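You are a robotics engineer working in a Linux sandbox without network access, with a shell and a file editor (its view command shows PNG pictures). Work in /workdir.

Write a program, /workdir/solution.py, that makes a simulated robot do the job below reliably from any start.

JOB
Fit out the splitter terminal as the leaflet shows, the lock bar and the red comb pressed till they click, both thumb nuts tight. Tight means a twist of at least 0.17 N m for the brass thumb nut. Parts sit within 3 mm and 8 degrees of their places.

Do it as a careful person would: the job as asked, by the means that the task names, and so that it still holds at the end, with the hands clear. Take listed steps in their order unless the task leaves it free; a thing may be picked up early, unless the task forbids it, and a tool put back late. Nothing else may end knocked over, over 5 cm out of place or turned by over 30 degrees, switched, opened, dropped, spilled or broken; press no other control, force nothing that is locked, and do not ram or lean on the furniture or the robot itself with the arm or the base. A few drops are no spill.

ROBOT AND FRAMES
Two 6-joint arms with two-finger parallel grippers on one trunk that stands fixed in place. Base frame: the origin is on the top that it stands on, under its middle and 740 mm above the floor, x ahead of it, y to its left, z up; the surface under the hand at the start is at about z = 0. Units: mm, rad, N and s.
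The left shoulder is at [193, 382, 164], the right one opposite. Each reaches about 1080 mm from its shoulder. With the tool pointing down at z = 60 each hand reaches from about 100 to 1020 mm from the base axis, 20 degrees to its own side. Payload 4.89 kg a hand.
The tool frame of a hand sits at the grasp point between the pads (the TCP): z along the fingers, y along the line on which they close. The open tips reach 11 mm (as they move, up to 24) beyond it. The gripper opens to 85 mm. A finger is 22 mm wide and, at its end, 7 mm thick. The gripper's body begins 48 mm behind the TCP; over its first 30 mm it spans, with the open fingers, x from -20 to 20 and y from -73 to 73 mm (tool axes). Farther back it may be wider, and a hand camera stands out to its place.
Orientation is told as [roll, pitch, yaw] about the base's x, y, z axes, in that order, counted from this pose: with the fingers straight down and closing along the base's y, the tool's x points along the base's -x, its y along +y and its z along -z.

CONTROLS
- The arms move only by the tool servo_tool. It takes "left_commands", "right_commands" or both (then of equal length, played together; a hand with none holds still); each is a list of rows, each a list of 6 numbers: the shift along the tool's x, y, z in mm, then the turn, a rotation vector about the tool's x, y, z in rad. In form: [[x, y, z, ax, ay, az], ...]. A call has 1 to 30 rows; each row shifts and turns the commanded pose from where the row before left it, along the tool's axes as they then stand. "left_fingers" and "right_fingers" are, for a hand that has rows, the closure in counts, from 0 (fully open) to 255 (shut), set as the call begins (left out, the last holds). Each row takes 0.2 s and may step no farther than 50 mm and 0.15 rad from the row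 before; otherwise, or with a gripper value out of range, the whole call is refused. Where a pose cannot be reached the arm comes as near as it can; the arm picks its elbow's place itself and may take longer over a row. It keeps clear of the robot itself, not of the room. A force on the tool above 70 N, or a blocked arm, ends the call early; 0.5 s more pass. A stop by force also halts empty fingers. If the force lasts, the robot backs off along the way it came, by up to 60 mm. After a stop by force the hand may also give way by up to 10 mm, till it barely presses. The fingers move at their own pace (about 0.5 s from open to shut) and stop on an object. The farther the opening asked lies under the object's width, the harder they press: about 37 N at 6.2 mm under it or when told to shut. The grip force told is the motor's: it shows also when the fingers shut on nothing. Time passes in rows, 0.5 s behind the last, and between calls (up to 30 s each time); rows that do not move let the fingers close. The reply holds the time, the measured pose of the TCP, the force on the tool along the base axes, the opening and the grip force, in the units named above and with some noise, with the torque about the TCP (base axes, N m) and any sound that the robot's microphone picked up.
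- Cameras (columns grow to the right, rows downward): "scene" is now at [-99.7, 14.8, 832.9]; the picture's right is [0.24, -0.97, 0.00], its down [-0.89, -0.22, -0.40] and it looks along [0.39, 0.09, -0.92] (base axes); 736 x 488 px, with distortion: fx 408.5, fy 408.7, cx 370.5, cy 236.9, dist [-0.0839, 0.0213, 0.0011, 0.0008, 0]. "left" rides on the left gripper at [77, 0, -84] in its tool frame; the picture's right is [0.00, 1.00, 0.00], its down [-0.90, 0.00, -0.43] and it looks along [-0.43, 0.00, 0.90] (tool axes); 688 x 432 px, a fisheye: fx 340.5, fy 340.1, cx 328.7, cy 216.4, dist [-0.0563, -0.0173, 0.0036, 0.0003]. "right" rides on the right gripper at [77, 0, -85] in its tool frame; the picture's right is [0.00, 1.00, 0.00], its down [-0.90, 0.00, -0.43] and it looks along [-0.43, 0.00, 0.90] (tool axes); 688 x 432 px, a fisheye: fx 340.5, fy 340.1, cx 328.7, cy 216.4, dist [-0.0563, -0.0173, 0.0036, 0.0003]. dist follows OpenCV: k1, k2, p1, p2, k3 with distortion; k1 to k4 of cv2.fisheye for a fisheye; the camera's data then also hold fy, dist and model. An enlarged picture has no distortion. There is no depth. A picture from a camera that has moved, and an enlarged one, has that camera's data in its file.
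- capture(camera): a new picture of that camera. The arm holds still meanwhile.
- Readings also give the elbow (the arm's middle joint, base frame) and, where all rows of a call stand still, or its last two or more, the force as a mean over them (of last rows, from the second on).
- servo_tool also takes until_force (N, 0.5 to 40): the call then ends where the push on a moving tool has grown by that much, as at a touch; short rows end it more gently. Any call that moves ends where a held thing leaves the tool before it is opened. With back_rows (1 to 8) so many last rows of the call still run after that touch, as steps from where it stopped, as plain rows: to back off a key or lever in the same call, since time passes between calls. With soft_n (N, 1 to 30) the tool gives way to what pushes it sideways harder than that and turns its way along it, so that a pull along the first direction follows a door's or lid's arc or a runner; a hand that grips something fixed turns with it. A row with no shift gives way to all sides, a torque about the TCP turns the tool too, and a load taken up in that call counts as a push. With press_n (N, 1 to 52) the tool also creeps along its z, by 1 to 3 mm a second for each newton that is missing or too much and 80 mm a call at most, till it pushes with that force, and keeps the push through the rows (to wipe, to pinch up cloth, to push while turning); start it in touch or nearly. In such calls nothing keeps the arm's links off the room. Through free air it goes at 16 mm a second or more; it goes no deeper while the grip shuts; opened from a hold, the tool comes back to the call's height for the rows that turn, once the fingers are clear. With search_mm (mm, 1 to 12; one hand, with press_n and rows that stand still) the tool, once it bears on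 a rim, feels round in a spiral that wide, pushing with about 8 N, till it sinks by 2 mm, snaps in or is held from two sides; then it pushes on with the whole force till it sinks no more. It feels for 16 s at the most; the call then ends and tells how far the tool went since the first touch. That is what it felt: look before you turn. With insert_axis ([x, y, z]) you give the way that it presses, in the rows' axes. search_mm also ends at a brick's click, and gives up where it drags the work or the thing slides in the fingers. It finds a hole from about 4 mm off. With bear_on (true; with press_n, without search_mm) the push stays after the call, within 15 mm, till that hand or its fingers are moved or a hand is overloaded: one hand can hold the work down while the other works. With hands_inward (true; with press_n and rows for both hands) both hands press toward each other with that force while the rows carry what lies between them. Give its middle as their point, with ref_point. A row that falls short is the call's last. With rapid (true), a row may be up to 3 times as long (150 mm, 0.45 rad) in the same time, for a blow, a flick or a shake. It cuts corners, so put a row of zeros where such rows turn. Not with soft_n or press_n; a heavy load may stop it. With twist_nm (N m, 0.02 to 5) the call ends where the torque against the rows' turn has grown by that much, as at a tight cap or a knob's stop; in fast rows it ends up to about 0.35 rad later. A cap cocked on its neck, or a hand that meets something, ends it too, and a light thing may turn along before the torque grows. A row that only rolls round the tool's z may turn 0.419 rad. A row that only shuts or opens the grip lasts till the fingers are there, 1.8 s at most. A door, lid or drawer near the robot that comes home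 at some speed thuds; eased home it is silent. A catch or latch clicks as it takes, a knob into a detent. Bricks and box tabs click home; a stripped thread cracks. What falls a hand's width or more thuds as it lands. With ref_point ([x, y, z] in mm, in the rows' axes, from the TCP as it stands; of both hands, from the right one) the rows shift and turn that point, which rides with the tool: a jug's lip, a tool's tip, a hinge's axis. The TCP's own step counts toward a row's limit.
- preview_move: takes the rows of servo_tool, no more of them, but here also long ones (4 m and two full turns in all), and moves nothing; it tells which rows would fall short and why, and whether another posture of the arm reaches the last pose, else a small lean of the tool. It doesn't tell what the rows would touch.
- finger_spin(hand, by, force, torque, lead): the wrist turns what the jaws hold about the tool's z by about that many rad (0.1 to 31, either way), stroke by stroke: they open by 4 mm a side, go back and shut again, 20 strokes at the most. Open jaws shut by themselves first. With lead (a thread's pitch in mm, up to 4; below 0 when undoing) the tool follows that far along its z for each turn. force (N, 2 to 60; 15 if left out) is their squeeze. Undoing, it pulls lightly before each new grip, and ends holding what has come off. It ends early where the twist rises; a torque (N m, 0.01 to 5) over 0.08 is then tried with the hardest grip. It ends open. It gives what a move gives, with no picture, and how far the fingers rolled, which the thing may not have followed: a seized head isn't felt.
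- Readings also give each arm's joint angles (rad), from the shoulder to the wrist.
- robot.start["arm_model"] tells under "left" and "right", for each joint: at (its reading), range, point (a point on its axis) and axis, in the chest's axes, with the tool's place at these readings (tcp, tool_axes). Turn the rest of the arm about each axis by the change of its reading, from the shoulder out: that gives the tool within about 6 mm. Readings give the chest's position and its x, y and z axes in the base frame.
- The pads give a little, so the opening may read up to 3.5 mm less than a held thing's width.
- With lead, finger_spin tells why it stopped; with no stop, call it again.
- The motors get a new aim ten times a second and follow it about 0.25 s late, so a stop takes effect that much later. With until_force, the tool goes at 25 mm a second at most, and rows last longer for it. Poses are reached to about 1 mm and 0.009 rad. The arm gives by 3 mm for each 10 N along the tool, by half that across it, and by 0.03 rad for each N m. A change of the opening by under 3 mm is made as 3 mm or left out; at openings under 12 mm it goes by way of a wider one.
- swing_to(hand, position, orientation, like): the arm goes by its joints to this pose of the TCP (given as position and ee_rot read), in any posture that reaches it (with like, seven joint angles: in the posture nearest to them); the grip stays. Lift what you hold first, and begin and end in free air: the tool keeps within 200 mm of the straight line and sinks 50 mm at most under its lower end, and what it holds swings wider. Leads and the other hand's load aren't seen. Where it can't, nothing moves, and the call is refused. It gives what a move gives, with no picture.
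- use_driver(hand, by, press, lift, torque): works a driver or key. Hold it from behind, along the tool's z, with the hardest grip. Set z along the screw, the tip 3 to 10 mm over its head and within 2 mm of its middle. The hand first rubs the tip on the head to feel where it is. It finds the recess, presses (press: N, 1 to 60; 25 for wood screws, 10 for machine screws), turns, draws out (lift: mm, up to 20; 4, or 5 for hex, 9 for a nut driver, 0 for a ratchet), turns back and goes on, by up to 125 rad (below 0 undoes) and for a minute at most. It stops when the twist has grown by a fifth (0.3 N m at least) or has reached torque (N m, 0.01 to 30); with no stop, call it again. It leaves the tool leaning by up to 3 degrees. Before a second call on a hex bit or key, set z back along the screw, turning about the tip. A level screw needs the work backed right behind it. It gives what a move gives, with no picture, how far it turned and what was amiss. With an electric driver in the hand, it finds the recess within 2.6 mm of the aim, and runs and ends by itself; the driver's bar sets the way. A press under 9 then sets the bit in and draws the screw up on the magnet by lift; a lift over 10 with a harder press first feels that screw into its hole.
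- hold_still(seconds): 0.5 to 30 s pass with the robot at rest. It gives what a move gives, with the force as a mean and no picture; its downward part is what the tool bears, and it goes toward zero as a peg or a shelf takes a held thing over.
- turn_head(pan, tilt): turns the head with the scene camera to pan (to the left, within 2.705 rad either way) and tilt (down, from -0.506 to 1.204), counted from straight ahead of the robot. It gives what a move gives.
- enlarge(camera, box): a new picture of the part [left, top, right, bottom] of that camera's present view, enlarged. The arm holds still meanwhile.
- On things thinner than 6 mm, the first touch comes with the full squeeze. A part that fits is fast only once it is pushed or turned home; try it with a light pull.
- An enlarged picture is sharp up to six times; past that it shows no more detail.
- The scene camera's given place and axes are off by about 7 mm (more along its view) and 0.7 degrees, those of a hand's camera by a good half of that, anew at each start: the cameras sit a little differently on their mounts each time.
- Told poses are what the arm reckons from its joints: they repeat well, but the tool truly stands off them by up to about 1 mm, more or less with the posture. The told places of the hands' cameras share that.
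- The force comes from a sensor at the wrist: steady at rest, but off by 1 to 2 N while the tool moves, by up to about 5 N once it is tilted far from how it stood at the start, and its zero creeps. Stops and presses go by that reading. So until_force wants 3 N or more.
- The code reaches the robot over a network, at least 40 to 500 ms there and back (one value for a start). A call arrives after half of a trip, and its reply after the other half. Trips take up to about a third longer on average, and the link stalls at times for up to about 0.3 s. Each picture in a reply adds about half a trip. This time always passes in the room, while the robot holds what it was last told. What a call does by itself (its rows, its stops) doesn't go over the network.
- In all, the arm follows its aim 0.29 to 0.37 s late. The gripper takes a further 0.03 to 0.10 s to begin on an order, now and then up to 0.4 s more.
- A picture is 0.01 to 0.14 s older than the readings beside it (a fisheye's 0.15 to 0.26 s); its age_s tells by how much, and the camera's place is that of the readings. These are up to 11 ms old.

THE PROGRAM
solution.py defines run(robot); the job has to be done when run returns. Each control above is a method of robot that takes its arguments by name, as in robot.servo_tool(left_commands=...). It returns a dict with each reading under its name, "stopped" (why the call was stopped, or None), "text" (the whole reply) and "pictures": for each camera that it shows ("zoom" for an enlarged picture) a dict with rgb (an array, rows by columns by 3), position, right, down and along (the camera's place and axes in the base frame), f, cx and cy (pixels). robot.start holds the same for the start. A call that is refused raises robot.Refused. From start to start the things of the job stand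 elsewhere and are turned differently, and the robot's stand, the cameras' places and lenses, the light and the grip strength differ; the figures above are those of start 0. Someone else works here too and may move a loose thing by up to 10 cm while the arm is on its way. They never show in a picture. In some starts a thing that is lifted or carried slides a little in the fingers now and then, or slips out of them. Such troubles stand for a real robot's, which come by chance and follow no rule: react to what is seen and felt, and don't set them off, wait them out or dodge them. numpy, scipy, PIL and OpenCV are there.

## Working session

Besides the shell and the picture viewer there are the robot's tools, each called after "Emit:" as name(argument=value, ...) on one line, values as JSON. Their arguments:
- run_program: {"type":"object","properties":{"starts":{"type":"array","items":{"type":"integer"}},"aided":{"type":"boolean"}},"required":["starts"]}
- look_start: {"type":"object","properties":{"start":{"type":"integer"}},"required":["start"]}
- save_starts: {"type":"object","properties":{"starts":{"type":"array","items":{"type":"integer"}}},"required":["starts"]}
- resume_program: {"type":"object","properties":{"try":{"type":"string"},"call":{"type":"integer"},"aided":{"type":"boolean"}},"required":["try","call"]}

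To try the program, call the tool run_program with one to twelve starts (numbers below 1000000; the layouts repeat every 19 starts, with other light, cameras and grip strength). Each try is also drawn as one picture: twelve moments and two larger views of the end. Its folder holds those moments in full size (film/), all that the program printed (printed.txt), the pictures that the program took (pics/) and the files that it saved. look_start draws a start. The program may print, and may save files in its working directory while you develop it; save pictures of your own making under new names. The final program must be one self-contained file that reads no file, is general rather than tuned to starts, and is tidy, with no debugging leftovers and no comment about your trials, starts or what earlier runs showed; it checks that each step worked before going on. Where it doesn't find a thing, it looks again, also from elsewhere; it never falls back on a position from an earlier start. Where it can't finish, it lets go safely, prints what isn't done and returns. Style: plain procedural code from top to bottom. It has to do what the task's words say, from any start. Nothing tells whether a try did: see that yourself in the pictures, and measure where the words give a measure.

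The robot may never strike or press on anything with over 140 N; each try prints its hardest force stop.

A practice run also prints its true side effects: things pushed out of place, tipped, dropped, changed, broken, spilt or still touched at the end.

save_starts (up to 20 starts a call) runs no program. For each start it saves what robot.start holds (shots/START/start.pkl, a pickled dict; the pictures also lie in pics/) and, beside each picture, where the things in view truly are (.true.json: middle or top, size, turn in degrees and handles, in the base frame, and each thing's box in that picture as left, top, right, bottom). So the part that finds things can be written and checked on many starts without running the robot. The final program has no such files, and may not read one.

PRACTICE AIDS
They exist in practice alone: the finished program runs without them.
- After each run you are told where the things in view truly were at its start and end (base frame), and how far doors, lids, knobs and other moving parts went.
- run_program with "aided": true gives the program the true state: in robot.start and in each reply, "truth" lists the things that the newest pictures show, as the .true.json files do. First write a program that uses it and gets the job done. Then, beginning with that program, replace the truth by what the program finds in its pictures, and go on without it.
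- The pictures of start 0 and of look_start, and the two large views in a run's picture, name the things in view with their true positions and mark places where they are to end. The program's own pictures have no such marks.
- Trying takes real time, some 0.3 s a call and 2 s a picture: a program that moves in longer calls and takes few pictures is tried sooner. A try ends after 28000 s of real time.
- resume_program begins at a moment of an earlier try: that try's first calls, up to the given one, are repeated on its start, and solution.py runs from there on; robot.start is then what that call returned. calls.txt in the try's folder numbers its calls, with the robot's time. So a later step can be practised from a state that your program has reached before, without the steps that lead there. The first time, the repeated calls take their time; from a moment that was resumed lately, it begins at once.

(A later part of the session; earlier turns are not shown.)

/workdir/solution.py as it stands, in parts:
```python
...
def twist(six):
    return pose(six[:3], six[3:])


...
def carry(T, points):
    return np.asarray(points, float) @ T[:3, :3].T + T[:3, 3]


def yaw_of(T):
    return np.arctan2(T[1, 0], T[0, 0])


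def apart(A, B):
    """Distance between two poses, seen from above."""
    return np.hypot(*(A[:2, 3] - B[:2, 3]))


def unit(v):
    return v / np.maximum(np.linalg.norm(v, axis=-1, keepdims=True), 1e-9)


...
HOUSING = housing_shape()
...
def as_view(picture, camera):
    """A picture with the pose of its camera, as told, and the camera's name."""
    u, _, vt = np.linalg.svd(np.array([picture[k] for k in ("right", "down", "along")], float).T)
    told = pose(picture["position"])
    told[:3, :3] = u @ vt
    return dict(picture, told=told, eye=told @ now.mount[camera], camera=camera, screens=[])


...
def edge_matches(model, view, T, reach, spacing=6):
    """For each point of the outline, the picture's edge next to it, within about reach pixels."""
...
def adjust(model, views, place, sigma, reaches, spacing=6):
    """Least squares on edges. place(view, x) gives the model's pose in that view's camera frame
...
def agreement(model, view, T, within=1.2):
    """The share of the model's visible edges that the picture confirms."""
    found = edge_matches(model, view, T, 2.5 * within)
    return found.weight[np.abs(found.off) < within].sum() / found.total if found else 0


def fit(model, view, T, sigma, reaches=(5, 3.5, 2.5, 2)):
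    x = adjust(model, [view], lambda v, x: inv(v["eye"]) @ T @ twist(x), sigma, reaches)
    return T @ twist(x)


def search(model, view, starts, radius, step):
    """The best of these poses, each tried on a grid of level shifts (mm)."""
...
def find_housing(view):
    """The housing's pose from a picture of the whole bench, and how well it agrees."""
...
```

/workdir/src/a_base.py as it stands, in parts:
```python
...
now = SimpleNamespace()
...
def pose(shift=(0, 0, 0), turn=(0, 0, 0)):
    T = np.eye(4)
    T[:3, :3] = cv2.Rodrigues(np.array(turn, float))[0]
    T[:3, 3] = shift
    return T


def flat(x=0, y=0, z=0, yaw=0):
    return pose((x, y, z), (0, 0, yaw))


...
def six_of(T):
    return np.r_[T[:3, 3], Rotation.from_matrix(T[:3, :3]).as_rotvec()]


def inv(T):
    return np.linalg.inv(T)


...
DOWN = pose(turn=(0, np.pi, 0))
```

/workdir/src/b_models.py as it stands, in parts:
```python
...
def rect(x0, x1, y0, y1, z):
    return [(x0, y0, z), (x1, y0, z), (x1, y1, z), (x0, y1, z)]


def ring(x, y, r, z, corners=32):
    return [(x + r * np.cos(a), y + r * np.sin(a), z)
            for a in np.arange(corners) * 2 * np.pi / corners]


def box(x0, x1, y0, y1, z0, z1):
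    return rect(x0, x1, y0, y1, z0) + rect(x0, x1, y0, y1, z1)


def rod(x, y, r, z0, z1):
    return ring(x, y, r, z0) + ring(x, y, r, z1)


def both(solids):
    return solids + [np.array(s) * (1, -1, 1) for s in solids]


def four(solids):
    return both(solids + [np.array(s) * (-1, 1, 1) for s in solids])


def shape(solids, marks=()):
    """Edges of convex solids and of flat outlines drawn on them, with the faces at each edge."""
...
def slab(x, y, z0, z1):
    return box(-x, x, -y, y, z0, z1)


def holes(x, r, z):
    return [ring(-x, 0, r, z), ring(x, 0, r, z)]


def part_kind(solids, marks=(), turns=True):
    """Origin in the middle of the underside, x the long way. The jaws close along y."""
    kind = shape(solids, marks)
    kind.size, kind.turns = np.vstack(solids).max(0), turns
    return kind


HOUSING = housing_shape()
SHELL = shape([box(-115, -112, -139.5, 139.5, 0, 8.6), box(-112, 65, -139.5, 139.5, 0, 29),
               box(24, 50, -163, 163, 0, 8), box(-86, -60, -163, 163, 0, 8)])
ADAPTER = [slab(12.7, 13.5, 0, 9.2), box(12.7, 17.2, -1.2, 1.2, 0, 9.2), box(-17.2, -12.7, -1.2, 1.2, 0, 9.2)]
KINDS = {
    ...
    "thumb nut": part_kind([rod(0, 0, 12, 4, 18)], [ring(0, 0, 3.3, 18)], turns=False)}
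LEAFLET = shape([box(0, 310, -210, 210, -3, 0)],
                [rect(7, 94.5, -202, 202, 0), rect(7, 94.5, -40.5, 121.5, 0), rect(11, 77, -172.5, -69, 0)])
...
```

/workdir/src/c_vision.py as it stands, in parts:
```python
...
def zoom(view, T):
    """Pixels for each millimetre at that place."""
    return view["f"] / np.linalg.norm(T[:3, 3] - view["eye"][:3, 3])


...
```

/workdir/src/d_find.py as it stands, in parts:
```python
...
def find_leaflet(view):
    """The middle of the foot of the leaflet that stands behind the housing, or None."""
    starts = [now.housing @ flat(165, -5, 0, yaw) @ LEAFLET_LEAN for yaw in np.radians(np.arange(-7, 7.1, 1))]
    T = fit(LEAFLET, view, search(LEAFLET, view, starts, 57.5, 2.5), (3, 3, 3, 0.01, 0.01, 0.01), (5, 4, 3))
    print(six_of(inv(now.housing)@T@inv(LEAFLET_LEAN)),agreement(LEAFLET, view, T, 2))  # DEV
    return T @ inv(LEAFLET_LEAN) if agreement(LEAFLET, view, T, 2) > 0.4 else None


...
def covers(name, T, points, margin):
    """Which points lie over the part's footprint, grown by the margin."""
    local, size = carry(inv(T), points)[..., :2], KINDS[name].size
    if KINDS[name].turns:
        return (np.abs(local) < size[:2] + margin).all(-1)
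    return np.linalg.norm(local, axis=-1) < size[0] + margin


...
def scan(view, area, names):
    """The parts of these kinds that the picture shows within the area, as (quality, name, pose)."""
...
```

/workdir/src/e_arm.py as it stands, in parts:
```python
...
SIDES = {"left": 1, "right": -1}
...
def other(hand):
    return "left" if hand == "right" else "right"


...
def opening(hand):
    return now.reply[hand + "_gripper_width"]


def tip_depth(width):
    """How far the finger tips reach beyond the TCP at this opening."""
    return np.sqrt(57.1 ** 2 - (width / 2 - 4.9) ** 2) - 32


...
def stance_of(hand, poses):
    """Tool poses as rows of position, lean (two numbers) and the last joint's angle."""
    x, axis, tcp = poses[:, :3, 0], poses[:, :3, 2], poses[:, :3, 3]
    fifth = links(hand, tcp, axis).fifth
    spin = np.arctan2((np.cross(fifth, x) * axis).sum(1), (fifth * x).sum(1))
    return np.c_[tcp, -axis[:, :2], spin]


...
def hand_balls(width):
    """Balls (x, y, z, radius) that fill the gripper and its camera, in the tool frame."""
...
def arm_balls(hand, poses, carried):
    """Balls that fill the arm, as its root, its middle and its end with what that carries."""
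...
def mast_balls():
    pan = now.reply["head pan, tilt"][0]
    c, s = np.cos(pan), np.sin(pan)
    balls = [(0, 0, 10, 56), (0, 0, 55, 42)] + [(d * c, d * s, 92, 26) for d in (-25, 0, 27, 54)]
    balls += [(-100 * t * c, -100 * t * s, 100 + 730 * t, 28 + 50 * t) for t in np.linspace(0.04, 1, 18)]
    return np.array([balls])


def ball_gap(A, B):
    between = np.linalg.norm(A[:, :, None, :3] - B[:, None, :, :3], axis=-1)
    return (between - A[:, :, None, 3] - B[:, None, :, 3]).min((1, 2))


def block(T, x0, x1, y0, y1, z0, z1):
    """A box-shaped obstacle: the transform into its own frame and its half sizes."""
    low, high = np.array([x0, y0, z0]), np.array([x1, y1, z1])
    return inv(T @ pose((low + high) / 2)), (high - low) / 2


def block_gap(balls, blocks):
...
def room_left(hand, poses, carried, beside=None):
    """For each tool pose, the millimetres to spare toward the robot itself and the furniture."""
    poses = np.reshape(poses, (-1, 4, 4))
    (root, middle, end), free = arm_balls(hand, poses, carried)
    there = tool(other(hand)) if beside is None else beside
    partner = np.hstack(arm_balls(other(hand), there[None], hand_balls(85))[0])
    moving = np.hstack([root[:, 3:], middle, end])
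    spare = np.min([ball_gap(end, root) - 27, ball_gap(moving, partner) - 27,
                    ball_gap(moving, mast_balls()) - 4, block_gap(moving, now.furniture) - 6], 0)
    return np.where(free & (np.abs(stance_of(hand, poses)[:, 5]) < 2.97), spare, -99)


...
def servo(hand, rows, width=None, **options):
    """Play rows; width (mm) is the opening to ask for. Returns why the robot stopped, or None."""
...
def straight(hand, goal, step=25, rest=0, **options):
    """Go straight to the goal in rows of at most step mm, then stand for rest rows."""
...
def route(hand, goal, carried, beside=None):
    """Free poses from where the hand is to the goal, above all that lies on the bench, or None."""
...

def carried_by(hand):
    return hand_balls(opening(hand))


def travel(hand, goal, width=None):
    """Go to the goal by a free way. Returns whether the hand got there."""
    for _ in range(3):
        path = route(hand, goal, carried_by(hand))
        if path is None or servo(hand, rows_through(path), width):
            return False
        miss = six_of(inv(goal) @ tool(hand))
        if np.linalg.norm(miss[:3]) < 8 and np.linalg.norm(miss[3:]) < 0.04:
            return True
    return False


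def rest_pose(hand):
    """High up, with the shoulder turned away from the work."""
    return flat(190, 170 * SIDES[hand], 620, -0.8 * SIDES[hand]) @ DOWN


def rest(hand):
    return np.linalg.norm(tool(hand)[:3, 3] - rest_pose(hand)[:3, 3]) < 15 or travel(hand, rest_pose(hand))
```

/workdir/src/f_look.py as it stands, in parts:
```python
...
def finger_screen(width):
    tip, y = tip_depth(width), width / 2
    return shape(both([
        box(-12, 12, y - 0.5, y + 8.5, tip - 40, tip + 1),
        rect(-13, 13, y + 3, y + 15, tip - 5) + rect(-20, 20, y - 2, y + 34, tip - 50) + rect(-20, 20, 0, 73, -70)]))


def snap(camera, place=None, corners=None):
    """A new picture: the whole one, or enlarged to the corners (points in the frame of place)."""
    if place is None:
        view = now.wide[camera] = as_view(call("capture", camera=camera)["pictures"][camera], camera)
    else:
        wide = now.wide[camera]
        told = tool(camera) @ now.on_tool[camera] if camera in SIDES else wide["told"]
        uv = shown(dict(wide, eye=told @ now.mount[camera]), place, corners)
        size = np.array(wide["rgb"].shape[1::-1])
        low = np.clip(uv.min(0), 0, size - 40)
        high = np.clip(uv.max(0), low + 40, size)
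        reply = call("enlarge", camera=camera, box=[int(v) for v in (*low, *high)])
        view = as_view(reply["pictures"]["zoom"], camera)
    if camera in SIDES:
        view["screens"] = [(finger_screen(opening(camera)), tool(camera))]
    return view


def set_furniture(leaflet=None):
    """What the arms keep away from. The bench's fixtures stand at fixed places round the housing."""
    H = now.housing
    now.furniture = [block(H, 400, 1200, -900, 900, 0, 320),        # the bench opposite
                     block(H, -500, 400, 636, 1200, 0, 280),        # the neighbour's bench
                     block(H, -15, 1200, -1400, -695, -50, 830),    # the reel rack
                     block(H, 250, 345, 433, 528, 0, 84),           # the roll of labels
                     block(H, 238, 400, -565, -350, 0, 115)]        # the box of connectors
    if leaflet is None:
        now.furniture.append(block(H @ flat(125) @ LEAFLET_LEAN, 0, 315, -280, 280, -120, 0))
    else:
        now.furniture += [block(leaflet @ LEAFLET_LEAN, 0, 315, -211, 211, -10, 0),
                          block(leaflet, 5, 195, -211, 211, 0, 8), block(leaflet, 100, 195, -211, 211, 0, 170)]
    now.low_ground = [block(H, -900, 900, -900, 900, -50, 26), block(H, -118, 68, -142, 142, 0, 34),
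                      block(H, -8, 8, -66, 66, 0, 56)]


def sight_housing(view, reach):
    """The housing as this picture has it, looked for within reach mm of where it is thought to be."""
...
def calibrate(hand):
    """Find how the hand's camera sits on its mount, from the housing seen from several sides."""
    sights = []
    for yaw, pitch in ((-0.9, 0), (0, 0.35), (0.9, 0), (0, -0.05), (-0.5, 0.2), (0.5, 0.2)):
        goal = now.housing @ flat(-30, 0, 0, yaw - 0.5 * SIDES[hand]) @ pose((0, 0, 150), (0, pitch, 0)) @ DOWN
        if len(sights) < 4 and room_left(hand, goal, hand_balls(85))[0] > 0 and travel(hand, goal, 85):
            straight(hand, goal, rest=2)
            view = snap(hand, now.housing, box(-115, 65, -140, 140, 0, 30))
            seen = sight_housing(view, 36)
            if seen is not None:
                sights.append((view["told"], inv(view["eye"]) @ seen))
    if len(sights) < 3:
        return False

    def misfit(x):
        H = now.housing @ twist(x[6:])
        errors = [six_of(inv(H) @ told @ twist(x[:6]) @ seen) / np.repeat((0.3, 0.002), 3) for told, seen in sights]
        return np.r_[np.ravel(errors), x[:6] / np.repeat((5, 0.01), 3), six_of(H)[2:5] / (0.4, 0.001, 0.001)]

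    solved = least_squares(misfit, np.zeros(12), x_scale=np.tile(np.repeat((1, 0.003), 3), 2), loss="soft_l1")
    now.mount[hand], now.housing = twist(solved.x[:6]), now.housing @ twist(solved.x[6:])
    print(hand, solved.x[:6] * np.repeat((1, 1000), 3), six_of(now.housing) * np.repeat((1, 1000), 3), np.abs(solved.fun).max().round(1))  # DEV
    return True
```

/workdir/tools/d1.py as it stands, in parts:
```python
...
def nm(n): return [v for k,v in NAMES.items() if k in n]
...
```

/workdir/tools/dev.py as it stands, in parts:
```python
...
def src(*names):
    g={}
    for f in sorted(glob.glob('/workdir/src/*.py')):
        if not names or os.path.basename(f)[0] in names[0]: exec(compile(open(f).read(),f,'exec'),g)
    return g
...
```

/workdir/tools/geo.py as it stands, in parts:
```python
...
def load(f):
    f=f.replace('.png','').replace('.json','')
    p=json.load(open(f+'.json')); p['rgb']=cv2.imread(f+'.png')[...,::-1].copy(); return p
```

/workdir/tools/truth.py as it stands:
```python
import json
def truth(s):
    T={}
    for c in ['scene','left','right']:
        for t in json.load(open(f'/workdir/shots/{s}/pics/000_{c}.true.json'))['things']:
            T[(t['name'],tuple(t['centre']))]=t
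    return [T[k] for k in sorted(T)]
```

```bash
cd /workdir && python - <<'E'
s=open('src/b_models.py').read()
a=s.index('def part_kind');b=s.index('HOUSING = ')
s=s[:a]+'''def part_kind(solids, marks=(), turns=True, tip=2.5, widths=None, shifts=(0,)):
    """Origin in the middle of the underside, x the long way. It is held across y (or across x, if a
    second width is given), with the finger tips that far over its underside, at one of the shifts."""
    kind = shape(solids, marks)
    kind.size, kind.turns, kind.tip, kind.shifts = np.vstack(solids).max(0), turns, tip, shifts
    kind.widths = widths or (2 * kind.size[1],)
    return kind


'''+s[b:]
a=s.index('ADAPTER = ');b=s.index('LEAFLET = ')
s=s[:a]+'''ADAPTER = part_kind([slab(12.7, 13.5, 0, 9.2), box(12.7, 17.2, -1.2, 1.2, 0, 9.2), box(-17.2, -12.7, -1.2, 1.2, 0, 9.2)],
                    widths=(27, 34.4))
KINDS = {
    "green adapter": ADAPTER,
    "blue adapter": ADAPTER,
    "lock bar": part_kind([slab(135, 6, 0, 10)], holes(129.2, 2.5, 10), shifts=(48, 70, 95, 122)),
    "grommet": part_kind(both([box(-12, 12, 1.9, 7, 0, 16)]) + [slab(8.1, 1.9, 0, 16)], tip=5, widths=(14, 24)),
    "drum": part_kind([rod(0, 0, 26, 18.5, 20), rod(0, 0, 23, 0, 18.5)], [ring(0, 0, r, 20) for r in (21, 10, 6.4)],
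                      turns=False, tip=9),
    "splitter": part_kind([slab(40, 23, 0, 14)], [rect(-30.2, 30.2, -16.2, 16.2, 14)], tip=4, shifts=(0, 22, -22)),
    "spacer": part_kind([rod(0, 0, 8, 0, 18)], [ring(0, 0, 3.4, 18)], turns=False, tip=6),
    "cassette": part_kind(
        both([box(-70, 70, 25, 28, 0, 11.3)]) + [box(67, 70, -25, 25, 0, 11.3), box(-70, -67, -25, 25, 0, 11.3),
                                                 slab(67, 25, 0, 2), rod(58, 0, 7, 2, 11.3), rod(-58, 0, 7, 2, 11.3)]
        + four([box(20.6, 23.1, 7, 15, 2, 6.7), box(12, 20.6, 12.6, 15, 2, 6.7)]), holes(58, 3.5, 11.3),
        tip=3, shifts=(0, 25, -25, 50, -50)),
    "comb": part_kind([slab(20, 12.1, 0, 7)], tip=3, widths=(24.2, 40)),
    "cover": part_kind([slab(70, 28, 0, 2.5), slab(12, 6, 2.5, 14) + rect(-11, 11, -5, 5, 15)], holes(58, 3.5, 2.5),
                       tip=5.5, widths=(12, 24)),
    "thumb nut": part_kind([rod(0, 0, 12, 4, 18)], [ring(0, 0, 3.3, 18)], turns=False, tip=7)}
'''+s[b:]
open('src/b_models.py','w').write(s)
s=open('src/f_look.py').read()
s=s.replace('''    now.low_ground =''','''    now.shell = [block(H, -115, 65, -139.5, 139.5, 0, 9), block(H, -112, 71, -58, 58, 0, 29),
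                 block(H, -112, 65, -139.5, 139.5, 0, 29), block(H, -28, 28, -70, 70, 0, 53),
                 block(H, 24, 50, -163, 163, 0, 9), block(H, -86, -60, -163, 163, 0, 9)]
    now.low_ground =''')
open('src/f_look.py','w').write(s)
E
cat > src/g_grasp.py <<'E'

# ---------------------------------------------------------------- choosing a grip

def raised(T, height):
    return pose((0, 0, height)) @ T


def obstacles(part):
    """The housing and all loose parts but this one, as blocks."""
    others = [(p.pose, KINDS[p.name].size) for p in now.parts if p is not part]
    return now.shell + [block(T, -x, x, -y, y, 0, z) for T, (x, y, z) in others]


def grips(name):
    """The ways to hold a part. With a plain one it can go straight into its seat."""
    kind = KINDS[name]
    ways = []
    for quarter in np.arange(0, 4, 1 if kind.turns else 0.25):
        across = int(quarter) % 2 * kind.turns
        for shift, pitch in itertools.product(kind.shifts, (0, 0.15, -0.15, 0.3, -0.3, 0.45, -0.45, 0.6, -0.6)):
            if across < len(kind.widths):
                width = kind.widths[across]
                tip = (-shift - 6 * np.sign(pitch) * (abs(pitch) > 0.2), 0, kind.tip + 11 * np.sin(abs(pitch)))
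                plain = not (across or pitch or shift != kind.shifts[0])
                ways.append(SimpleNamespace(
                    tool=flat(yaw=quarter * np.pi / 2) @ pose(tip, (0, pitch, 0)) @ DOWN @ flat(z=-tip_depth(width)),
                    width=width, plain=plain,
                    cost=20 * (not plain) + 20 * abs(pitch) + 4 * across + abs(shift - kind.shifts[0]) / 15))
    return ways


def finger_room(poses, width, blocks):
    balls = hand_balls(width)
    centres = balls[:, :3] @ poses[:, :3, :3].transpose(0, 2, 1) + poses[:, None, :3, 3]
    return block_gap(np.dstack([centres, np.tile(balls[:, 3], (len(poses), 1))]), blocks)


def choose_grips(part):
    """The grips that have room, best first, each with its hand and the opening to come down with."""
    chosen, ways, blocks = [], grips(part.name), obstacles(part)
    for hand, extra, width in itertools.product(SIDES, (14, 7), KINDS[part.name].widths):
        some = [way for way in ways if way.width == width]
        poses = np.array([part.pose @ way.tool for way in some])
        balls, beside = hand_balls(width + extra), rest_pose(other(hand))
        room = np.min([room_left(hand, raised(poses, z), balls, beside) for z in (0, HOVER)], 0)
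        gap = finger_room(poses, width + extra, blocks)
        reach = np.hypot(*(part.pose[:2, 3] - (60, 420 * SIDES[hand])))
        for way, r, g in zip(some, room, gap):
            if r > 0 and g > 1:
                cost = way.cost + (14 - extra) / 3 + 12 / g + 30 / (r + 3) + reach / 200
                chosen.append(SimpleNamespace(**{**vars(way), "hand": hand, "open": width + extra, "cost": cost}))
    return sorted(chosen, key=lambda grip: grip.cost)


HOVER = 62
E
cat > tools/d9.py <<'E'
from dev import *
from truth import truth
from d1 import nm
G=src('abcdefg');globals().update({k:v for k,v in G.items() if not k.startswith('__')})
HL=pickle.load(open('../meas/HL.pk','rb'));n=0
for st in range(19):
    H=HL[st][0].copy();H[2,3]=0;now.housing=H;now.reply={'head pan, tilt':(0,1.2)}
    d=glob.glob(f'/workdir/runs/01[23]_start{st}')
    if d: now.housing=H=pickle.load(open(d[0]+'/state.pk','rb'))[0];L=find_leaflet(pickle.load(open(d[0]+'/mid.pkl','rb')))
    else: L=H@flat(165,-5)
    set_furniture(L)
    now.parts=[SimpleNamespace(name=nm(t['name'])[0],pose=flat(*t['centre'][:2],0,np.radians(t['yaw']))) for t in truth(st) if nm(t['name'])]
    for p in now.parts:
        c=choose_grips(p);n+=1
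        if not c or not c[0].plain or c[0].cost>12:
            print(st,p.name,p.pose[:2,3],six_of(inv(H)@p.pose)[[0,1,5]],len(c),*( (c[0].hand,c[0].plain,c[0].width,c[0].open,round(c[0].cost),c[0].tool[:3,3].round(),round(np.arccos(-c[0].tool[2,2]),2)) if c else ()))
print(n)
E
sed -i '/# DEV/d' src/d_find.py; cd tools; time python d9.py
```

```text
0 grommet [  9. 201.] [-276.4    71.22    1.36] 12 left False 14 28 25 [-4.  0. 31.] 0.15
0 green adapter [169. 364.] [-116.22  234.04    0.89] 8 left False 34.4 48.4 40 [-0. -7. 28.] 0.6
0 green adapter [204. 509.] [-81.07 379.01   2.65] 12 left False 27 41 34 [-8.  0. 29.] 0.6
1 blue adapter [558. 362.] [223.55 482.19   2.86] 6 right False 27 41 44 [ 8.  0. 29.] 0.6
1 grommet [114. 274.] [-220.4   393.94    2.55] 16 right False 14 28 32 [-1.  0. 32.] 0.3
1 cover [ 296. -390.] [ -38.03 -269.96   -1.45] 68 left True 12 26 13 [-0.  0. 31.] 0.0
2 splitter [579. 356.] [243.57 376.42   3.11] 46 left False 46 60 29 [25.  0. 28.] 0.15
2 blue adapter [234. 344.] [-101.42  364.12   -1.26] 38 left False 27 41 31 [ 5.  0. 29.] 0.45
2 cassette [ 191. -324.] [-143.84 -303.91   -1.19] 26 left False 56.0 70.0 31 [-50.   0.  23.] 0.0
2 green adapter [101.  15.] [-234.13   35.01   -1.17] 24 left False 34.4 48.4 37 [ 0.  4. 29.] 0.45
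2 spacer [ 243. -451.] [ -91.73 -430.87   -1.22] 72 right False 16.0 30.0 28 [ 1.  1. 33.] 0.3
3 green adapter [ 90. -39.] [-244.61   32.32   -0.81] 20 right False 27 41 32 [ 1. -0. 29.] 0.3
3 green adapter [242. 105.] [-92.04 175.72  -2.9 ] 60 left False 34.4 48.4 28 [-0. -0. 26.] 0.0
3 green adapter [281. 362.] [-52.04 432.57   2.84] 42 left False 27 41 25 [-4.  0. 28.] 0.15
3 spacer [ 212. -595.] [-124.79 -524.15    3.1 ] 102 right False 16.0 30.0 25 [-3.  3. 32.] 0.15
4 grommet [202. 426.] [-148.47  446.36   -1.34] 6 left False 24 38 36 [ 0.  5. 32.] 0.45
4 green adapter [281. 440.] [-69.53 460.65  -0.17] 32 left False 27 41 25 [ 4. -0. 28.] 0.15
4 drum [259. 362.] [-91.23 382.57   1.63] 162 left False 52.0 66.0 28 [-0. -0. 32.] 0.3
5 splitter [562. 263.] [228.11 232.87   3.02] 15 left False 46 60 37 [26. -0. 29.] 0.45
5 grommet [233. 316.] [-100.8   286.45    2.18] 48 left False 14 28 28 [-1.  0. 32.] 0.3
5 grommet [236. 418.] [-97.62 388.45   2.81] 20 left False 14 28 31 [-5.  0. 32.] 0.45
5 cassette [  37. -239.] [-297.79 -268.2     2.41] 36 right False 56.0 70.0 29 [25. -0. 26.] 0.3
5 green adapter [105. 255.] [-228.91  225.68   -2.45] 16 left False 34.4 48.4 35 [ 0.  4. 29.] 0.45
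5 green adapter [200. 142.] [-134.11  112.51   -0.4 ] 6 left False 27 34 41 [ 1.  0. 29.] 0.3
6 green adapter [108. 285.] [-217.04  261.3    -0.04] 9 right False 27 41 37 [ 5. -0. 29.] 0.45
6 green adapter [283. 467.] [-41.5  442.78   0.47] 36 left False 27 41 25 [ 4. -0. 28.] 0.15
6 spacer [113.  25.] [-212.82    1.29   -3.13] 164 left False 16.0 30.0 28 [-3.  1. 32.] 0.15
7 blue adapter [424. 508.] [ 88.76 528.77   0.16] 32 left False 27 41 27 [-4.  0. 28.] 0.15
7 green adapter [148. 318.] [-187.27  338.82    0.63] 10 right False 34.4 48.4 37 [-0. -1. 28.] 0.3
7 drum [254. 508.] [-81.24 528.8   -0.31] 52 left False 52.0 66.0 25 [ 2.  2. 31.] 0.15
7 spacer [ 209. -305.] [-126.37 -284.19    0.52] 166 right False 16.0 30.0 28 [ 1.  1. 33.] 0.3
8 blue adapter [257. 335.] [-85.04 409.18   0.43] 50 right False 27 41 30 [ 4.  0. 28.] 0.15
8 blue adapter [299. 454.] [-44.18 528.58   1.81] 20 right False 27 41 32 [-4.  0. 28.] 0.15
8 green adapter [92. 49.] [-247.3   121.62   -1.54] 44 left False 27 41 28 [-4.  0. 28.] 0.15
8 green adapter [431. 456.] [ 87.79 531.84   1.82] 28 left False 27 41 30 [-1.  0. 29.] 0.3
9 drum [ 79. 229.] [-255.13  350.16    0.19] 78 left False 52.0 66.0 28 [-0. -0. 32.] 0.3
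10 blue adapter [186. 297.] [-164.95  407.86    0.36] 36 right False 34.4 48.4 33 [-0. -4. 28.] 0.15
10 spacer [ 181. -322.] [-170.93 -211.13   -1.89] 104 right False 16.0 30.0 31 [-3.  3. 33.] 0.45
10 spacer [ 244. -434.] [-108.1  -323.23   -2.18] 84 right False 16.0 30.0 28 [-1.  1. 33.] 0.3
11 cover [ 276. -517.] [ -58.4  -447.12    0.12] 32 right False 12 26 25 [ 4. -0. 32.] 0.15
12 splitter [284. 386.] [-51.41 516.28  -2.43] 16 right False 46 60 31 [-25.   0.  28.] 0.15
12 blue adapter [119. -31.] [-216.73   99.4     0.56] 54 right False 27 41 31 [ 1.  0. 29.] 0.3
12 grommet [137. 321.] [-198.46  451.39   -1.38] 6 left False 14 28 35 [ 8. -0. 32.] 0.6
12 grommet [586. 269.] [250.5  399.05   2.02] 20 left False 14 28 33 [-1.  0. 32.] 0.3
12 cassette [ 251. -407.] [ -85.02 -276.7    -1.61] 44 left False 56.0 70.0 36 [-50.   0.  26.] 0.3
12 green adapter [ 81. 237.] [-254.53  367.43    0.28] 16 left False 34.4 48.4 32 [-0. -1. 28.] 0.3
12 spacer [ 119. -270.] [-216.91 -139.6     2.9 ] 76 left False 16.0 30.0 29 [-1. -3. 32.] 0.15
13 splitter [189. 323.] [-146.28  443.58    1.62] 52 right False 46 60 31 [-25.   0.  28.] 0.15
13 blue adapter [85. 72.] [-250.09  192.5    -0.63] 24 left False 34.4 48.4 31 [ 0.  4. 28.] 0.15
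13 cassette [ 241. -510.] [ -93.66 -389.39    2.95] 60 right False 56.0 70.0 26 [-28.   0.  25.] 0.15
13 green adapter [457. 392.] [121.67 512.77  -1.54] 44 right False 27 41 28 [ 4. -0. 28.] 0.15
14 thumb nut [ 573. -245.] [ 234.2  -331.45   -3.14] 17 right False 24.0 38.0 35 [ 2. -4. 34.] 0.45
14 grommet [204. 409.] [-134.95  322.47    0.77] 12 left False 24 38 38 [-0. -8. 32.] 0.6
14 green adapter [267. 392.] [-71.95 305.48  -2.81] 38 left False 27 41 30 [-1.  0. 29.] 0.3
15 cassette [ 229. -360.] [ -88.26 -291.67    1.31] 84 right False 56.0 70.0 31 [50.  0. 26.] 0.3
16 blue adapter [ 97. -44.] [-248.02   75.14   -2.71] 24 right False 34.4 48.4 34 [ 0.  1. 28.] 0.3
16 cassette [ 214. -368.] [-132.64 -249.44   -1.84] 56 left False 56.0 70.0 33 [-53.   0.  25.] 0.15
16 green adapter [279. 395.] [-63.84 513.23  -1.24] 32 left False 27 41 31 [ 5.  0. 29.] 0.45
16 lock bar [ 433. -195.] [ 87.22 -77.53  -1.68] 118 right False 12 26 28 [122.  -0.  28.] 0.0
16 spacer [ 239. -564.] [-108.61 -445.56    0.54] 96 right False 16.0 30.0 25 [ 1. -3. 32.] 0.15
16 spacer [ 568. -440.] [ 221.   -323.2    -0.21] 54 right False 16.0 30.0 32 [-1.  1. 33.] 0.3
17 blue adapter [280. 484.] [-59.06 513.87   0.02] 16 left False 27 41 25 [ 4.  0. 28.] 0.15
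17 cassette [  61. -211.] [-275.96 -181.79   -2.77] 74 left False 56.0 70.0 28 [-50.   0.  23.] 0.0
17 green adapter [187. 379.] [-151.74  408.59    1.26] 8 left False 34.4 48.4 38 [-0. -7. 28.] 0.6
17 lock bar [427. -94.] [ 89.68 -63.69  -1.67] 152 right False 12 26 29 [95. -0. 28.] 0.0
17 drum [112. 286.] [-226.46  315.36    1.57] 38 left False 52.0 66.0 32 [-3. -1. 33.] 0.45
17 spacer [ 213. -368.] [-123.49 -338.33   -1.25] 82 right False 16.0 30.0 31 [ 0.  5. 33.] 0.45
18 cassette [ 230. -528.] [-105.56 -407.9     0.61] 32 right False 56.0 70.0 31 [50.  0. 26.] 0.3
18 green adapter [226. 411.] [-107.36  531.11   -0.7 ] 16 left False 27 41 33 [ 5.  0. 29.] 0.45
18 lock bar [ 411. -129.] [76.38 -9.32 -1.56] 0
18 spacer [ 194. -357.] [-141.16 -236.81    1.34] 68 right False 16.0 30.0 31 [ 3. -3. 33.] 0.45
304
real	1m26.508s
user	1m27.185s
sys	0m2.518s
```

```bash
cd /workdir && python - <<'E'
s=open('src/g_grasp.py').read()
s=s.replace('''

HOVER = 62
''','')
s=s.replace('''def raised(T, height):''','''HOVER = 64


def raised(T, height):''')
s=s.replace('''        room = np.min([room_left(hand, raised(poses, z), balls, beside) for z in (0, HOVER)], 0)
''','''        room = room_around(hand, poses, balls)
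''').replace('''        balls, beside = hand_balls(width + extra), rest_pose(other(hand))
''','''        balls = hand_balls(width + extra)
''').replace("gap = finger_room(poses, width + extra, blocks)","gap = clearance(poses, balls, blocks)")
a=s.index('def finger_room');b=s.index('def choose_grips')
s=s[:a]+'''def clearance(poses, balls, blocks):
    centres = balls[:, :3] @ poses[:, :3, :3].transpose(0, 2, 1) + poses[:, None, :3, 3]
    return block_gap(np.dstack([centres, np.tile(balls[:, 3], (len(poses), 1))]), blocks)


def room_around(hand, poses, balls):
    """The arm's room at these poses, straight over them and drawn back from them."""
    return np.min([room_left(hand, at, balls, rest_pose(other(hand)))
                   for at in (poses, raised(poses, HOVER), poses @ flat(z=-HOVER))], 0)


'''+s[b:]
s+='''

def free_places(part, places, hand):
    """Those of the places (part poses) where the part would lie clear and could be gripped plainly."""
    blocks = obstacles(part) + now.furniture
    places = places[clearance(places, part_balls(part.name), blocks) > 9]
    good = np.zeros(len(places), bool)
    for way in [way for way in grips(part.name) if way.plain][::1 if KINDS[part.name].turns else 4]:
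        poses, balls = places @ way.tool, hand_balls(way.width + 14)
        good |= (clearance(poses, balls, blocks) > 6) & (room_around(hand, poses, balls) > 6)
    return places[good]


def staging_place(part, grip):
    """The nearest place on the bench where the part can be put down and taken again plainly."""
    spread = [now.housing @ flat(x, y) for x in range(-250, 131, 12) for y in range(-450, 451, 25)]
    spread.sort(key=lambda T: apart(T, part.pose) + 0.5 * apart(T, now.housing))
    yaws = [yaw_of(part.pose)] + [yaw_of(now.housing) + k * np.pi / 2 for k in range(4)] * KINDS[part.name].turns
    for first in range(0, len(spread), 60):
        places = np.array([flat(*T[:2, 3], 0, yaw) for T in spread[first:first + 60] for yaw in yaws])
        for place in free_places(part, places, grip.hand):
            poses, balls = (place @ grip.tool)[None], hand_balls(grip.open)
            if min(clearance(poses, balls, obstacles(part)), room_around(grip.hand, poses, balls)) > 4:
                return place
    return None
'''
open('src/g_grasp.py','w').write(s)
s=open('src/e_arm.py').read()
s=s.replace('''def carried_by(hand):
    return hand_balls(opening(hand))
''','''def part_balls(name):
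    """Balls that fill the lowest layer of a part."""
    x, y, _ = KINDS[name].size - 4
    return np.array([(a, b, 4, 4) for a in np.linspace(-x, x, int(x / 7) + 2) for b in np.linspace(-y, y, int(y / 10) + 2)])


def carried_by(hand, width=None):
    """Balls that fill the hand, at its present opening or the one asked for, and its load."""
    balls = hand_balls(opening(hand) if width is None else width)
    if now.held and now.held.hand == hand:
        load = part_balls(now.held.name)
        balls = np.vstack([balls, np.c_[carry(now.held.pose, load[:, :3]), load[:, 3]]])
    return balls
''').replace("route(hand, goal, carried_by(hand))","route(hand, goal, carried_by(hand, width))")
s=s.replace("    x, axis, tcp = poses[:, :3, 0]","    x, axis, tcp = poses[:, :3, 0]")
s=s.replace('''    poses = np.reshape(poses, (-1, 4, 4))
''','''    poses = np.reshape(poses, (-1, 4, 4))
''')
s=s.replace("return (between - A[:, :, None, 3] - B[:, None, :, 3]).min((1, 2))","return (between - A[:, :, None, 3] - B[:, None, :, 3]).min((1, 2))")
open('src/e_arm.py','w').write(s)
s=open('src/f_look.py').read()
s=s.replace('''    if camera in SIDES:
        view["screens"] = [(finger_screen(opening(camera)), tool(camera))]
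    return view
''','''    view["balls"] = np.vstack([mast_balls()[0, :12]] + [
        np.hstack(arm_balls(hand, tool(hand)[None], hand_balls(opening(hand)))[0][:1 if hand == camera else 3])[0]
        for hand in SIDES])
    if camera in SIDES:
        view["screens"] = [(finger_screen(opening(camera)), tool(camera))]
    return view
''')
s=s.replace('''rect(-20, 20, 0, 73, -70)]))''','''rect(-20, 20, 0, 73, -70),
        box(-38, 30, 0, 40, -80, -47)]))''')
s=s.replace('''    now.mount[hand], now.housing = twist(solved.x[:6]), now.housing @ twist(solved.x[6:])
''','''    now.mount[hand] = twist(solved.x[:6])
    now.housing = now.housing_for[hand] = now.housing @ twist(solved.x[6:])
''')
s=s[:s.index("    print(hand, solved")]+'''    return True


def set_up():
    """Find the housing and the leaflet, and how the three cameras sit on their mounts."""
    now.housing, quality = find_housing(now.wide["scene"])
    set_furniture()
    for hand in SIDES:
        straight(hand, raised(tool(hand), 370 - tool(hand)[2, 3]), 40)
    for hand in SIDES:
        rest(other(hand))
        calibrate(hand)
    rest("right")
    call("turn_head", pan=0, tilt=1.2)
    snap("scene")
    view = snap("scene", now.housing, box(-120, 260, -290, 290, 0, 30))
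    seen = sight_housing(view, 30)
    now.mount["scene"] = inv(view["told"]) @ now.housing @ inv(seen) @ view["told"]
    set_furniture(find_leaflet(dict(view, eye=view["told"] @ now.mount["scene"])))


def note_parts(found, least):
    """Bring the list of loose parts up to date with what was found. Returns the parts seen."""
    seen = []
    for quality, name, T in sorted(found, key=lambda part: -part[0] - KINDS[part[1]].size[0] / 500):
        if quality < 0.45 or any(covers(p.name, p.pose, T[:3, 3], 8) or covers(name, T, p.pose[:3, 3], 8) for p in seen):
            continue
        known = [p for p in now.parts if p.name == name and covers(name, p.pose, T[:3, 3], 2)]
        if known:
            known[0].pose, known[0].quality = T, quality
            seen.append(known[0])
        elif quality > least and sum(p.name == name for p in seen) < now.wanted.count(name):
            seen.append(SimpleNamespace(name=name, pose=T, quality=quality))
            now.parts.append(seen[-1])
    return seen


def area_round(T, dx, dy):
    return T[0, 3] - dx, T[0, 3] + dx, T[1, 3] - dy, T[1, 3] + dy


def survey():
    """List the loose parts from enlarged pictures of the whole bench, with both arms out of the way."""
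    for hand in SIDES:
        rest(hand)
    found = []
    for x, y in itertools.product((-170, 160), (-340, 0, 340)):
        centre = now.housing @ flat(x, y)
        found += scan(snap("scene", centre, slab(190, 250, 0, 20)), area_round(centre, 200, 260), set(now.wanted))
    now.parts = []
    note_parts(found, 0.45)
'''
open('src/f_look.py','w').write(s)
E
cat > src/h_fetch.py <<'E'

# ---------------------------------------------------------------- taking a part

STILL = [[0] * 6]


def lower(hand, goal, force=6, step=3):
    """Go straight to the goal, but stop at a touch. Returns how far over the goal the tool is."""
    straight(hand, goal, step, until_force=force)
    return tool(hand)[2, 3] - goal[2, 3]


def let_go(hand, width, rise=HOVER):
    servo(hand, STILL, width)
    now.held = None
    straight(hand, raised(tool(hand), rise))


def look_closely(part, grip):
    """From over the part: is it there? Its place and those of its neighbours are corrected."""
    reach = max(KINDS[part.name].size[0] + 20, 100)
    view = snap(grip.hand, part.pose, slab(reach, 100, 0, 20))
    seen = note_parts(scan(view, area_round(part.pose, reach + 30, reach + 30), set(now.wanted)), 0.7)
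    show("look", view, [(KINDS[p.name], p.pose) for p in seen])  # DEV
    if not any(p is part for p in seen):
        now.parts = [p for p in now.parts if p is not part]
        return False
    return True


def take(part, grip):
    """Come down on the part, grip it and lift it. Returns whether the hand holds it."""
    hand, goal = grip.hand, flat(*part.pose[:2, 3], 0, yaw_of(part.pose)) @ grip.tool
    straight(hand, goal @ flat(z=-25), width=grip.open)
    short = lower(hand, goal, 8, 5)
    if short < 2:
        straight(hand, goal, rest=1)
        servo(hand, STILL, grip.width - 7)
        now.held = SimpleNamespace(name=part.name, hand=hand, pose=inv(grip.tool), width=grip.width)
        log("take", part.name, hand, grip.plain, "short", short, "width", opening(hand), now.reply[hand + "_grip_force"], force(hand))  # DEV
        if abs(opening(hand) - grip.width + 1.5) < 3.5 and not straight(hand, raised(tool(hand), HOVER), 16):
            return True
    log("take failed", part.name, short, opening(hand), now.reply["stopped"])  # DEV
    let_go(hand, grip.open)
    return False


def put_down(part, grip, place):
    """Carry the held part to a place on the bench and leave it there."""
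    hand, goal = grip.hand, place @ grip.tool
    if travel(hand, raised(goal, HOVER)) and not straight(hand, raised(goal, 24)):
        lower(hand, raised(goal, -3), 4)
        log("put down", place[:2, 3], tool(hand)[2, 3] - goal[2, 3], now.reply["stopped"])  # DEV
        part.pose = place
    let_go(hand, grip.open)


def pick_up(name):
    """Get a part of that kind into a hand, gripped plainly. Returns whether that worked."""
    for attempt in range(12):
        if not any(p.name == name for p in now.parts):
            survey()
        options = [(grip, p) for p in now.parts if p.name == name for grip in choose_grips(p)[:1]]
        if not options:
            return False
        grip, part = min(options, key=lambda option: option[0].cost - 10 * option[1].quality)
        before = part.pose
        if not (rest(other(grip.hand)) and travel(grip.hand, before @ grip.tool @ flat(z=-HOVER), grip.open)):
            log("no way", name, now.reply["stopped"])  # DEV
            continue
        servo(grip.hand, STILL)
        if not look_closely(part, grip):
            log("not there", name, before[:2, 3])  # DEV
            continue
        here = tool(grip.hand) @ flat(z=HOVER)
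        near = [g for g in choose_grips(part) if g.hand == grip.hand and g.plain >= grip.plain
                and (np.abs(six_of(inv(here) @ part.pose @ g.tool)) < np.repeat((12, 0.2), 3)).all()]
        if not near:
            log("moved", name, before[:2, 3], part.pose[:2, 3])  # DEV
            continue
        grip = near[0]
        place = None if grip.plain else staging_place(part, grip)
        if (grip.plain or place is not None) and take(part, grip):
            if grip.plain:
                now.parts = [p for p in now.parts if p is not part]
                return True
            put_down(part, grip, place)
    return False
E
cat > src/i_seat.py <<'E'

# ---------------------------------------------------------------- seating a part

def seat(name, x, y, z, entry):
    """A part's place in the housing, and how far over it the part meets its guides."""
    return SimpleNamespace(name=name, pose=flat(x, y, z, np.pi / 2), entry=entry)


STEPS = ([seat("green adapter", -83, y, 12.1, 10.4) for y in (105, 63, 21, -21)]
         + [seat("blue adapter", -83, y, 12.1, 10.4) for y in (-63, -105)]
         + [seat("lock bar", -83, 0, 22.5, 8.8)]
         + [seat("grommet", 63.5, y, 12.8, 16.2) for y in (45, -45)]
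         + [seat("drum", 0, y, 3, 11.8) for y in (105, -105)]
         + [seat("splitter", 0, 0, 3, 5.8)]
         + [seat("spacer", 0, y, 3, 49) for y in (58, -58)]
         + [seat("cassette", 0, 0, 21, 31), seat("comb", 0, 0, 23, 4.7), seat("cover", 0, 0, 32.3, 19.7)]
         + [seat("thumb nut", 0, y, 34.8, 17.2) for y in (58, -58)])


def sight_load(view):
    """How the held part sits in the fingers, as its pose in the tool frame, or None."""
    held, T = now.held, tool(now.held.hand)
    kind, there = KINDS[held.name], T @ held.pose
    toward = unit(view["eye"][:3, 3] - there[:3, 3])
    there = search(kind, view, [pose(d * toward) @ there for d in (-6, -3, 0, 3, 6)], (8, 1), 0.5)
    reach = max(3.0, 0.8 * zoom(view, there))
    there = fit(kind, view, there, (2, 0.5, 1.5, 0.004, 0.02, 0.01 * kind.turns + 1e-4), (reach, reach, 0.6 * reach, 3, 2.5))
    log("  load", six_of(inv(T @ held.pose) @ there) * np.repeat((1, 1000), 3), agreement(kind, view, there, 2))  # DEV
    return inv(T) @ there if agreement(kind, view, there, 2) > 0.3 else None


def sight_seat(view, step, hand):
    """The housing as this picture has it, with the parts in it and in the hand as screens."""
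    H = now.housing_for[hand]
    screens = [(KINDS[done.name], H @ done.pose) for done in now.done if done.name != "cover"]
    if now.held:
        screens.append((KINDS[now.held.name], tool(hand) @ now.held.pose))
    view = dict(view, screens=view["screens"] + screens)
    centre = H @ flat(*step.pose[:3, 3])
    reach = max(4.0, 1.2 * zoom(view, centre))
    x = adjust(HOUSING, [view], lambda v, x: inv(v["eye"]) @ centre @ twist(x) @ inv(centre) @ H,
               (1, 1, 0.7, 0.002, 0.002, 0.004), (reach, reach, 0.6 * reach, 3, 2.5))
    seen = centre @ twist(x) @ inv(centre) @ H
    log("  seat", x * np.repeat((1, 1000), 3), agreement(HOUSING, view, seen, 2))  # DEV
    show("seat", view, [(HOUSING, seen)])  # DEV
    return seen


def insert(step):
    """Put the held part into its seat and let go. Returns whether it went all the way in."""
    held = now.held
    hand, kind = held.hand, KINDS[step.name]
    H = now.housing_for[hand]
    flips = [step.pose, step.pose @ flat(yaw=np.pi)]
    flips.sort(key=lambda T: abs((T @ inv(held.pose) @ flat(80))[1, 3]))
    flips = [T for T in flips if room_around(hand, (H @ T @ inv(held.pose))[None], hand_balls(held.width)) > 0]
    target = flips[0]
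    goal = H @ target @ inv(held.pose)
    if not travel(hand, raised(goal, HOVER + 4 - target[2, 3])):
        return False
    straight(hand, raised(goal, step.entry + 7), rest=2)
    for attempt in range(4):
        view = snap(hand, H @ target, slab(kind.size[0] + 45, kind.size[1] + 45, 0, step.entry + 20))
        seen = sight_load(view)
        if seen is None:
            return False
        held.pose = seen
        show("load", view, [(kind, tool(hand) @ held.pose)])  # DEV
        goal = sight_seat(view, step, hand) @ target @ inv(held.pose)
        straight(hand, raised(goal, step.entry + 3), rest=2)
        miss = six_of(inv(raised(goal, step.entry + 3)) @ tool(hand)) * np.repeat((1, 1000), 3)  # DEV
        short = lower(hand, raised(goal, -2), 6, 2) - 2
        log("insert", step.name, "miss", miss, "short", short, force(hand), now.reply["stopped"])  # DEV
        if short < 1.5:
            let_go(hand, held.width + 8)
            return True
        straight(hand, raised(goal, step.entry + 5), 8, rest=2)
    return False


def start_up(robot):
    now.robot, now.reply, now.held, now.parts, now.done = robot, robot.start, None, [], []
    now.wanted, now.housing_for = [step.name for step in STEPS], {}
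    now.mount = {camera: np.eye(4) for camera in ("left", "right", "scene")}
    now.wide = {camera: as_view(robot.start["pictures"][camera], camera) for camera in now.mount}
    now.on_tool = {hand: inv(tool(hand)) @ now.wide[hand]["told"] for hand in SIDES}
E
cat > dbg.py <<'E'

import pickle,os
np.set_printoptions(precision=2,suppress=True,linewidth=190)
DBG=SimpleNamespace(n=0,calls=0,lines=[])
def fmt(a): return '%.2f'%a if isinstance(a,float) else ' '.join(str(a).split()).replace('[ ','[')
def log(*a):
    with open('log.txt','a') as f: f.write('%d %.0f '%(DBG.calls,now.reply['time_s'])+' '.join(map(fmt,a))+'\n')
def force(hand): return np.array(now.reply[hand+'_force'])
def keep(v,tag): pickle.dump({k:x for k,x in v.items() if not isinstance(k,tuple)},open(tag+'.pkl','wb'))
def show(tag,view,items):
    DBG.n+=1;im=(255*(view['rgb'][...,::-1]/255.)**.6).astype(np.uint8).copy()
    for model,T in items:
        o=edge_matches(model,view,T,5,5)
        if o:
            for (u,v),d,w in zip(o.uv-o.off[:,None]*o.normal,o.off,o.weight): cv2.circle(im,(int(u*16),int(v*16)),14,(0,255,0) if abs(d)<2 and w>.1 else (0,0,255),-1,cv2.LINE_AA,4)
    cv2.imwrite('d%03d_%s.jpg'%(DBG.calls,tag),im);keep(dict(view,items=[T for m,T in items],tools={h:tool(h) for h in SIDES}),'d%03d_%s'%(DBG.calls,tag))
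_call=call
def call(control,**arguments):
    DBG.calls+=1;r=_call(control,**arguments)
    if 'heard' in r['text'] or 'sound' in r['text']: log('  TEXT',[l for l in r['text'].split('\n') if 'heard' in l or 'sound' in l])
    with open('texts.txt','a') as f: f.write('#%d %s %s\n%s\n'%(DBG.calls,control,{k:(v if 'commands' not in k else (len(v),np.sum(v,0))) for k,v in arguments.items()},r['text']))
    return r
def checkpoint():
    pickle.dump({k:v for k,v in vars(now).items() if k not in('robot',)},open('cp%03d.pk'%DBG.calls,'wb'));log('CHECKPOINT')
def restore(robot,path):
    vars(now).update(pickle.load(open(path,'rb')));now.robot=robot;now.reply={**now.reply,**robot.start};DBG.calls=int(path[-6:-3])
E
cat > exp.py <<'E'
def run(robot):
    start_up(robot);set_up();survey()
    log([(p.name[:7],round(p.quality*100)) for p in now.parts]);checkpoint()
    for step in STEPS[:6]:
        if not(pick_up(step.name) and insert(step)): log('FAILED',step.name);break
        now.done.append(step);now.wanted.remove(step.name);checkpoint()
E
cat > mk <<'E'
#!/bin/sh
cd /workdir; cat src/*.py dbg.py exp.py > solution.py; python -m py_compile solution.py
E
chmod +x mk; ./mk
```

```text
(no output)
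```

Emit:
run_program(starts=[7])

```text
start 7: the program ran to its end; ended at 193 s after 108 calls; force stops 0; side effects: term adapter2 is still touched; picture: runs/014_start7/film.png
truly, at the start (base frame, mm): black splitter block middle [526.0, 377.0, 7.0], turned -109.0 degrees; green duplex adapter middle [107.0, 151.0, 5.0], turned -32.0 degrees; green duplex adapter middle [367.0, 195.0, 5.0], turned -110.0 degrees; green duplex adapter middle [148.0, 318.0, 5.0], turned 36.0 degrees; blue duplex adapter middle [177.0, 9.0, 5.0], turned 94.0 degrees; blue duplex adapter middle [424.0, 508.0, 5.0], turned 9.0 degrees; routing drum middle [254.0, 508.0, 10.0], turned -18.0 degrees; cable grommet middle [461.0, 251.0, 8.0], turned 7.0 degrees; tray spacer middle [227.0, -234.0, 9.0], turned 104.0 degrees; routing drum middle [353.0, 306.0, 10.0], turned -34.0 degrees; cable grommet middle [353.0, 426.0, 8.0], turned -100.0 degrees; tray spacer middle [209.0, -305.0, 9.0], turned 30.0 degrees; cream splice cassette middle [334.0, -258.0, 6.0], turned -152.0 degrees; clear cassette cover middle [477.0, -513.0, 8.0], turned -92.0 degrees; orange lock bar middle [451.0, 9.0, 5.0], turned 102.0 degrees; brass thumb nut middle [350.0, -362.0, 9.0], turned 160.0 degrees
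truly, at the end (base frame, mm): black splitter block middle [526.0, 377.0, 7.0], turned -109.0 degrees; green duplex adapter middle [252.0, 85.0, 19.0], turned -90.0 degrees; green duplex adapter middle [252.0, 42.0, 19.0], turned -90.0 degrees; green duplex adapter middle [255.0, 1.0, 34.0], turned 90.0 degrees; green duplex adapter middle [148.0, 318.0, 5.0], turned 36.0 degrees; blue duplex adapter middle [177.0, 9.0, 5.0], turned 94.0 degrees; blue duplex adapter middle [424.0, 508.0, 5.0], turned 9.0 degrees; routing drum middle [254.0, 508.0, 10.0], turned -18.0 degrees; cable grommet middle [461.0, 251.0, 8.0], turned 7.0 degrees; tray spacer middle [227.0, -234.0, 9.0], turned 104.0 degrees; routing drum middle [353.0, 306.0, 10.0], turned -34.0 degrees; cable grommet middle [353.0, 426.0, 8.0], turned -100.0 degrees; tray spacer middle [209.0, -305.0, 9.0], turned 30.0 degrees; cream splice cassette middle [334.0, -258.0, 6.0], turned -152.0 degrees; clear cassette cover middle [477.0, -513.0, 8.0], turned -92.0 degrees; orange lock bar middle [451.0, 9.0, 5.0], turned 102.0 degrees
```

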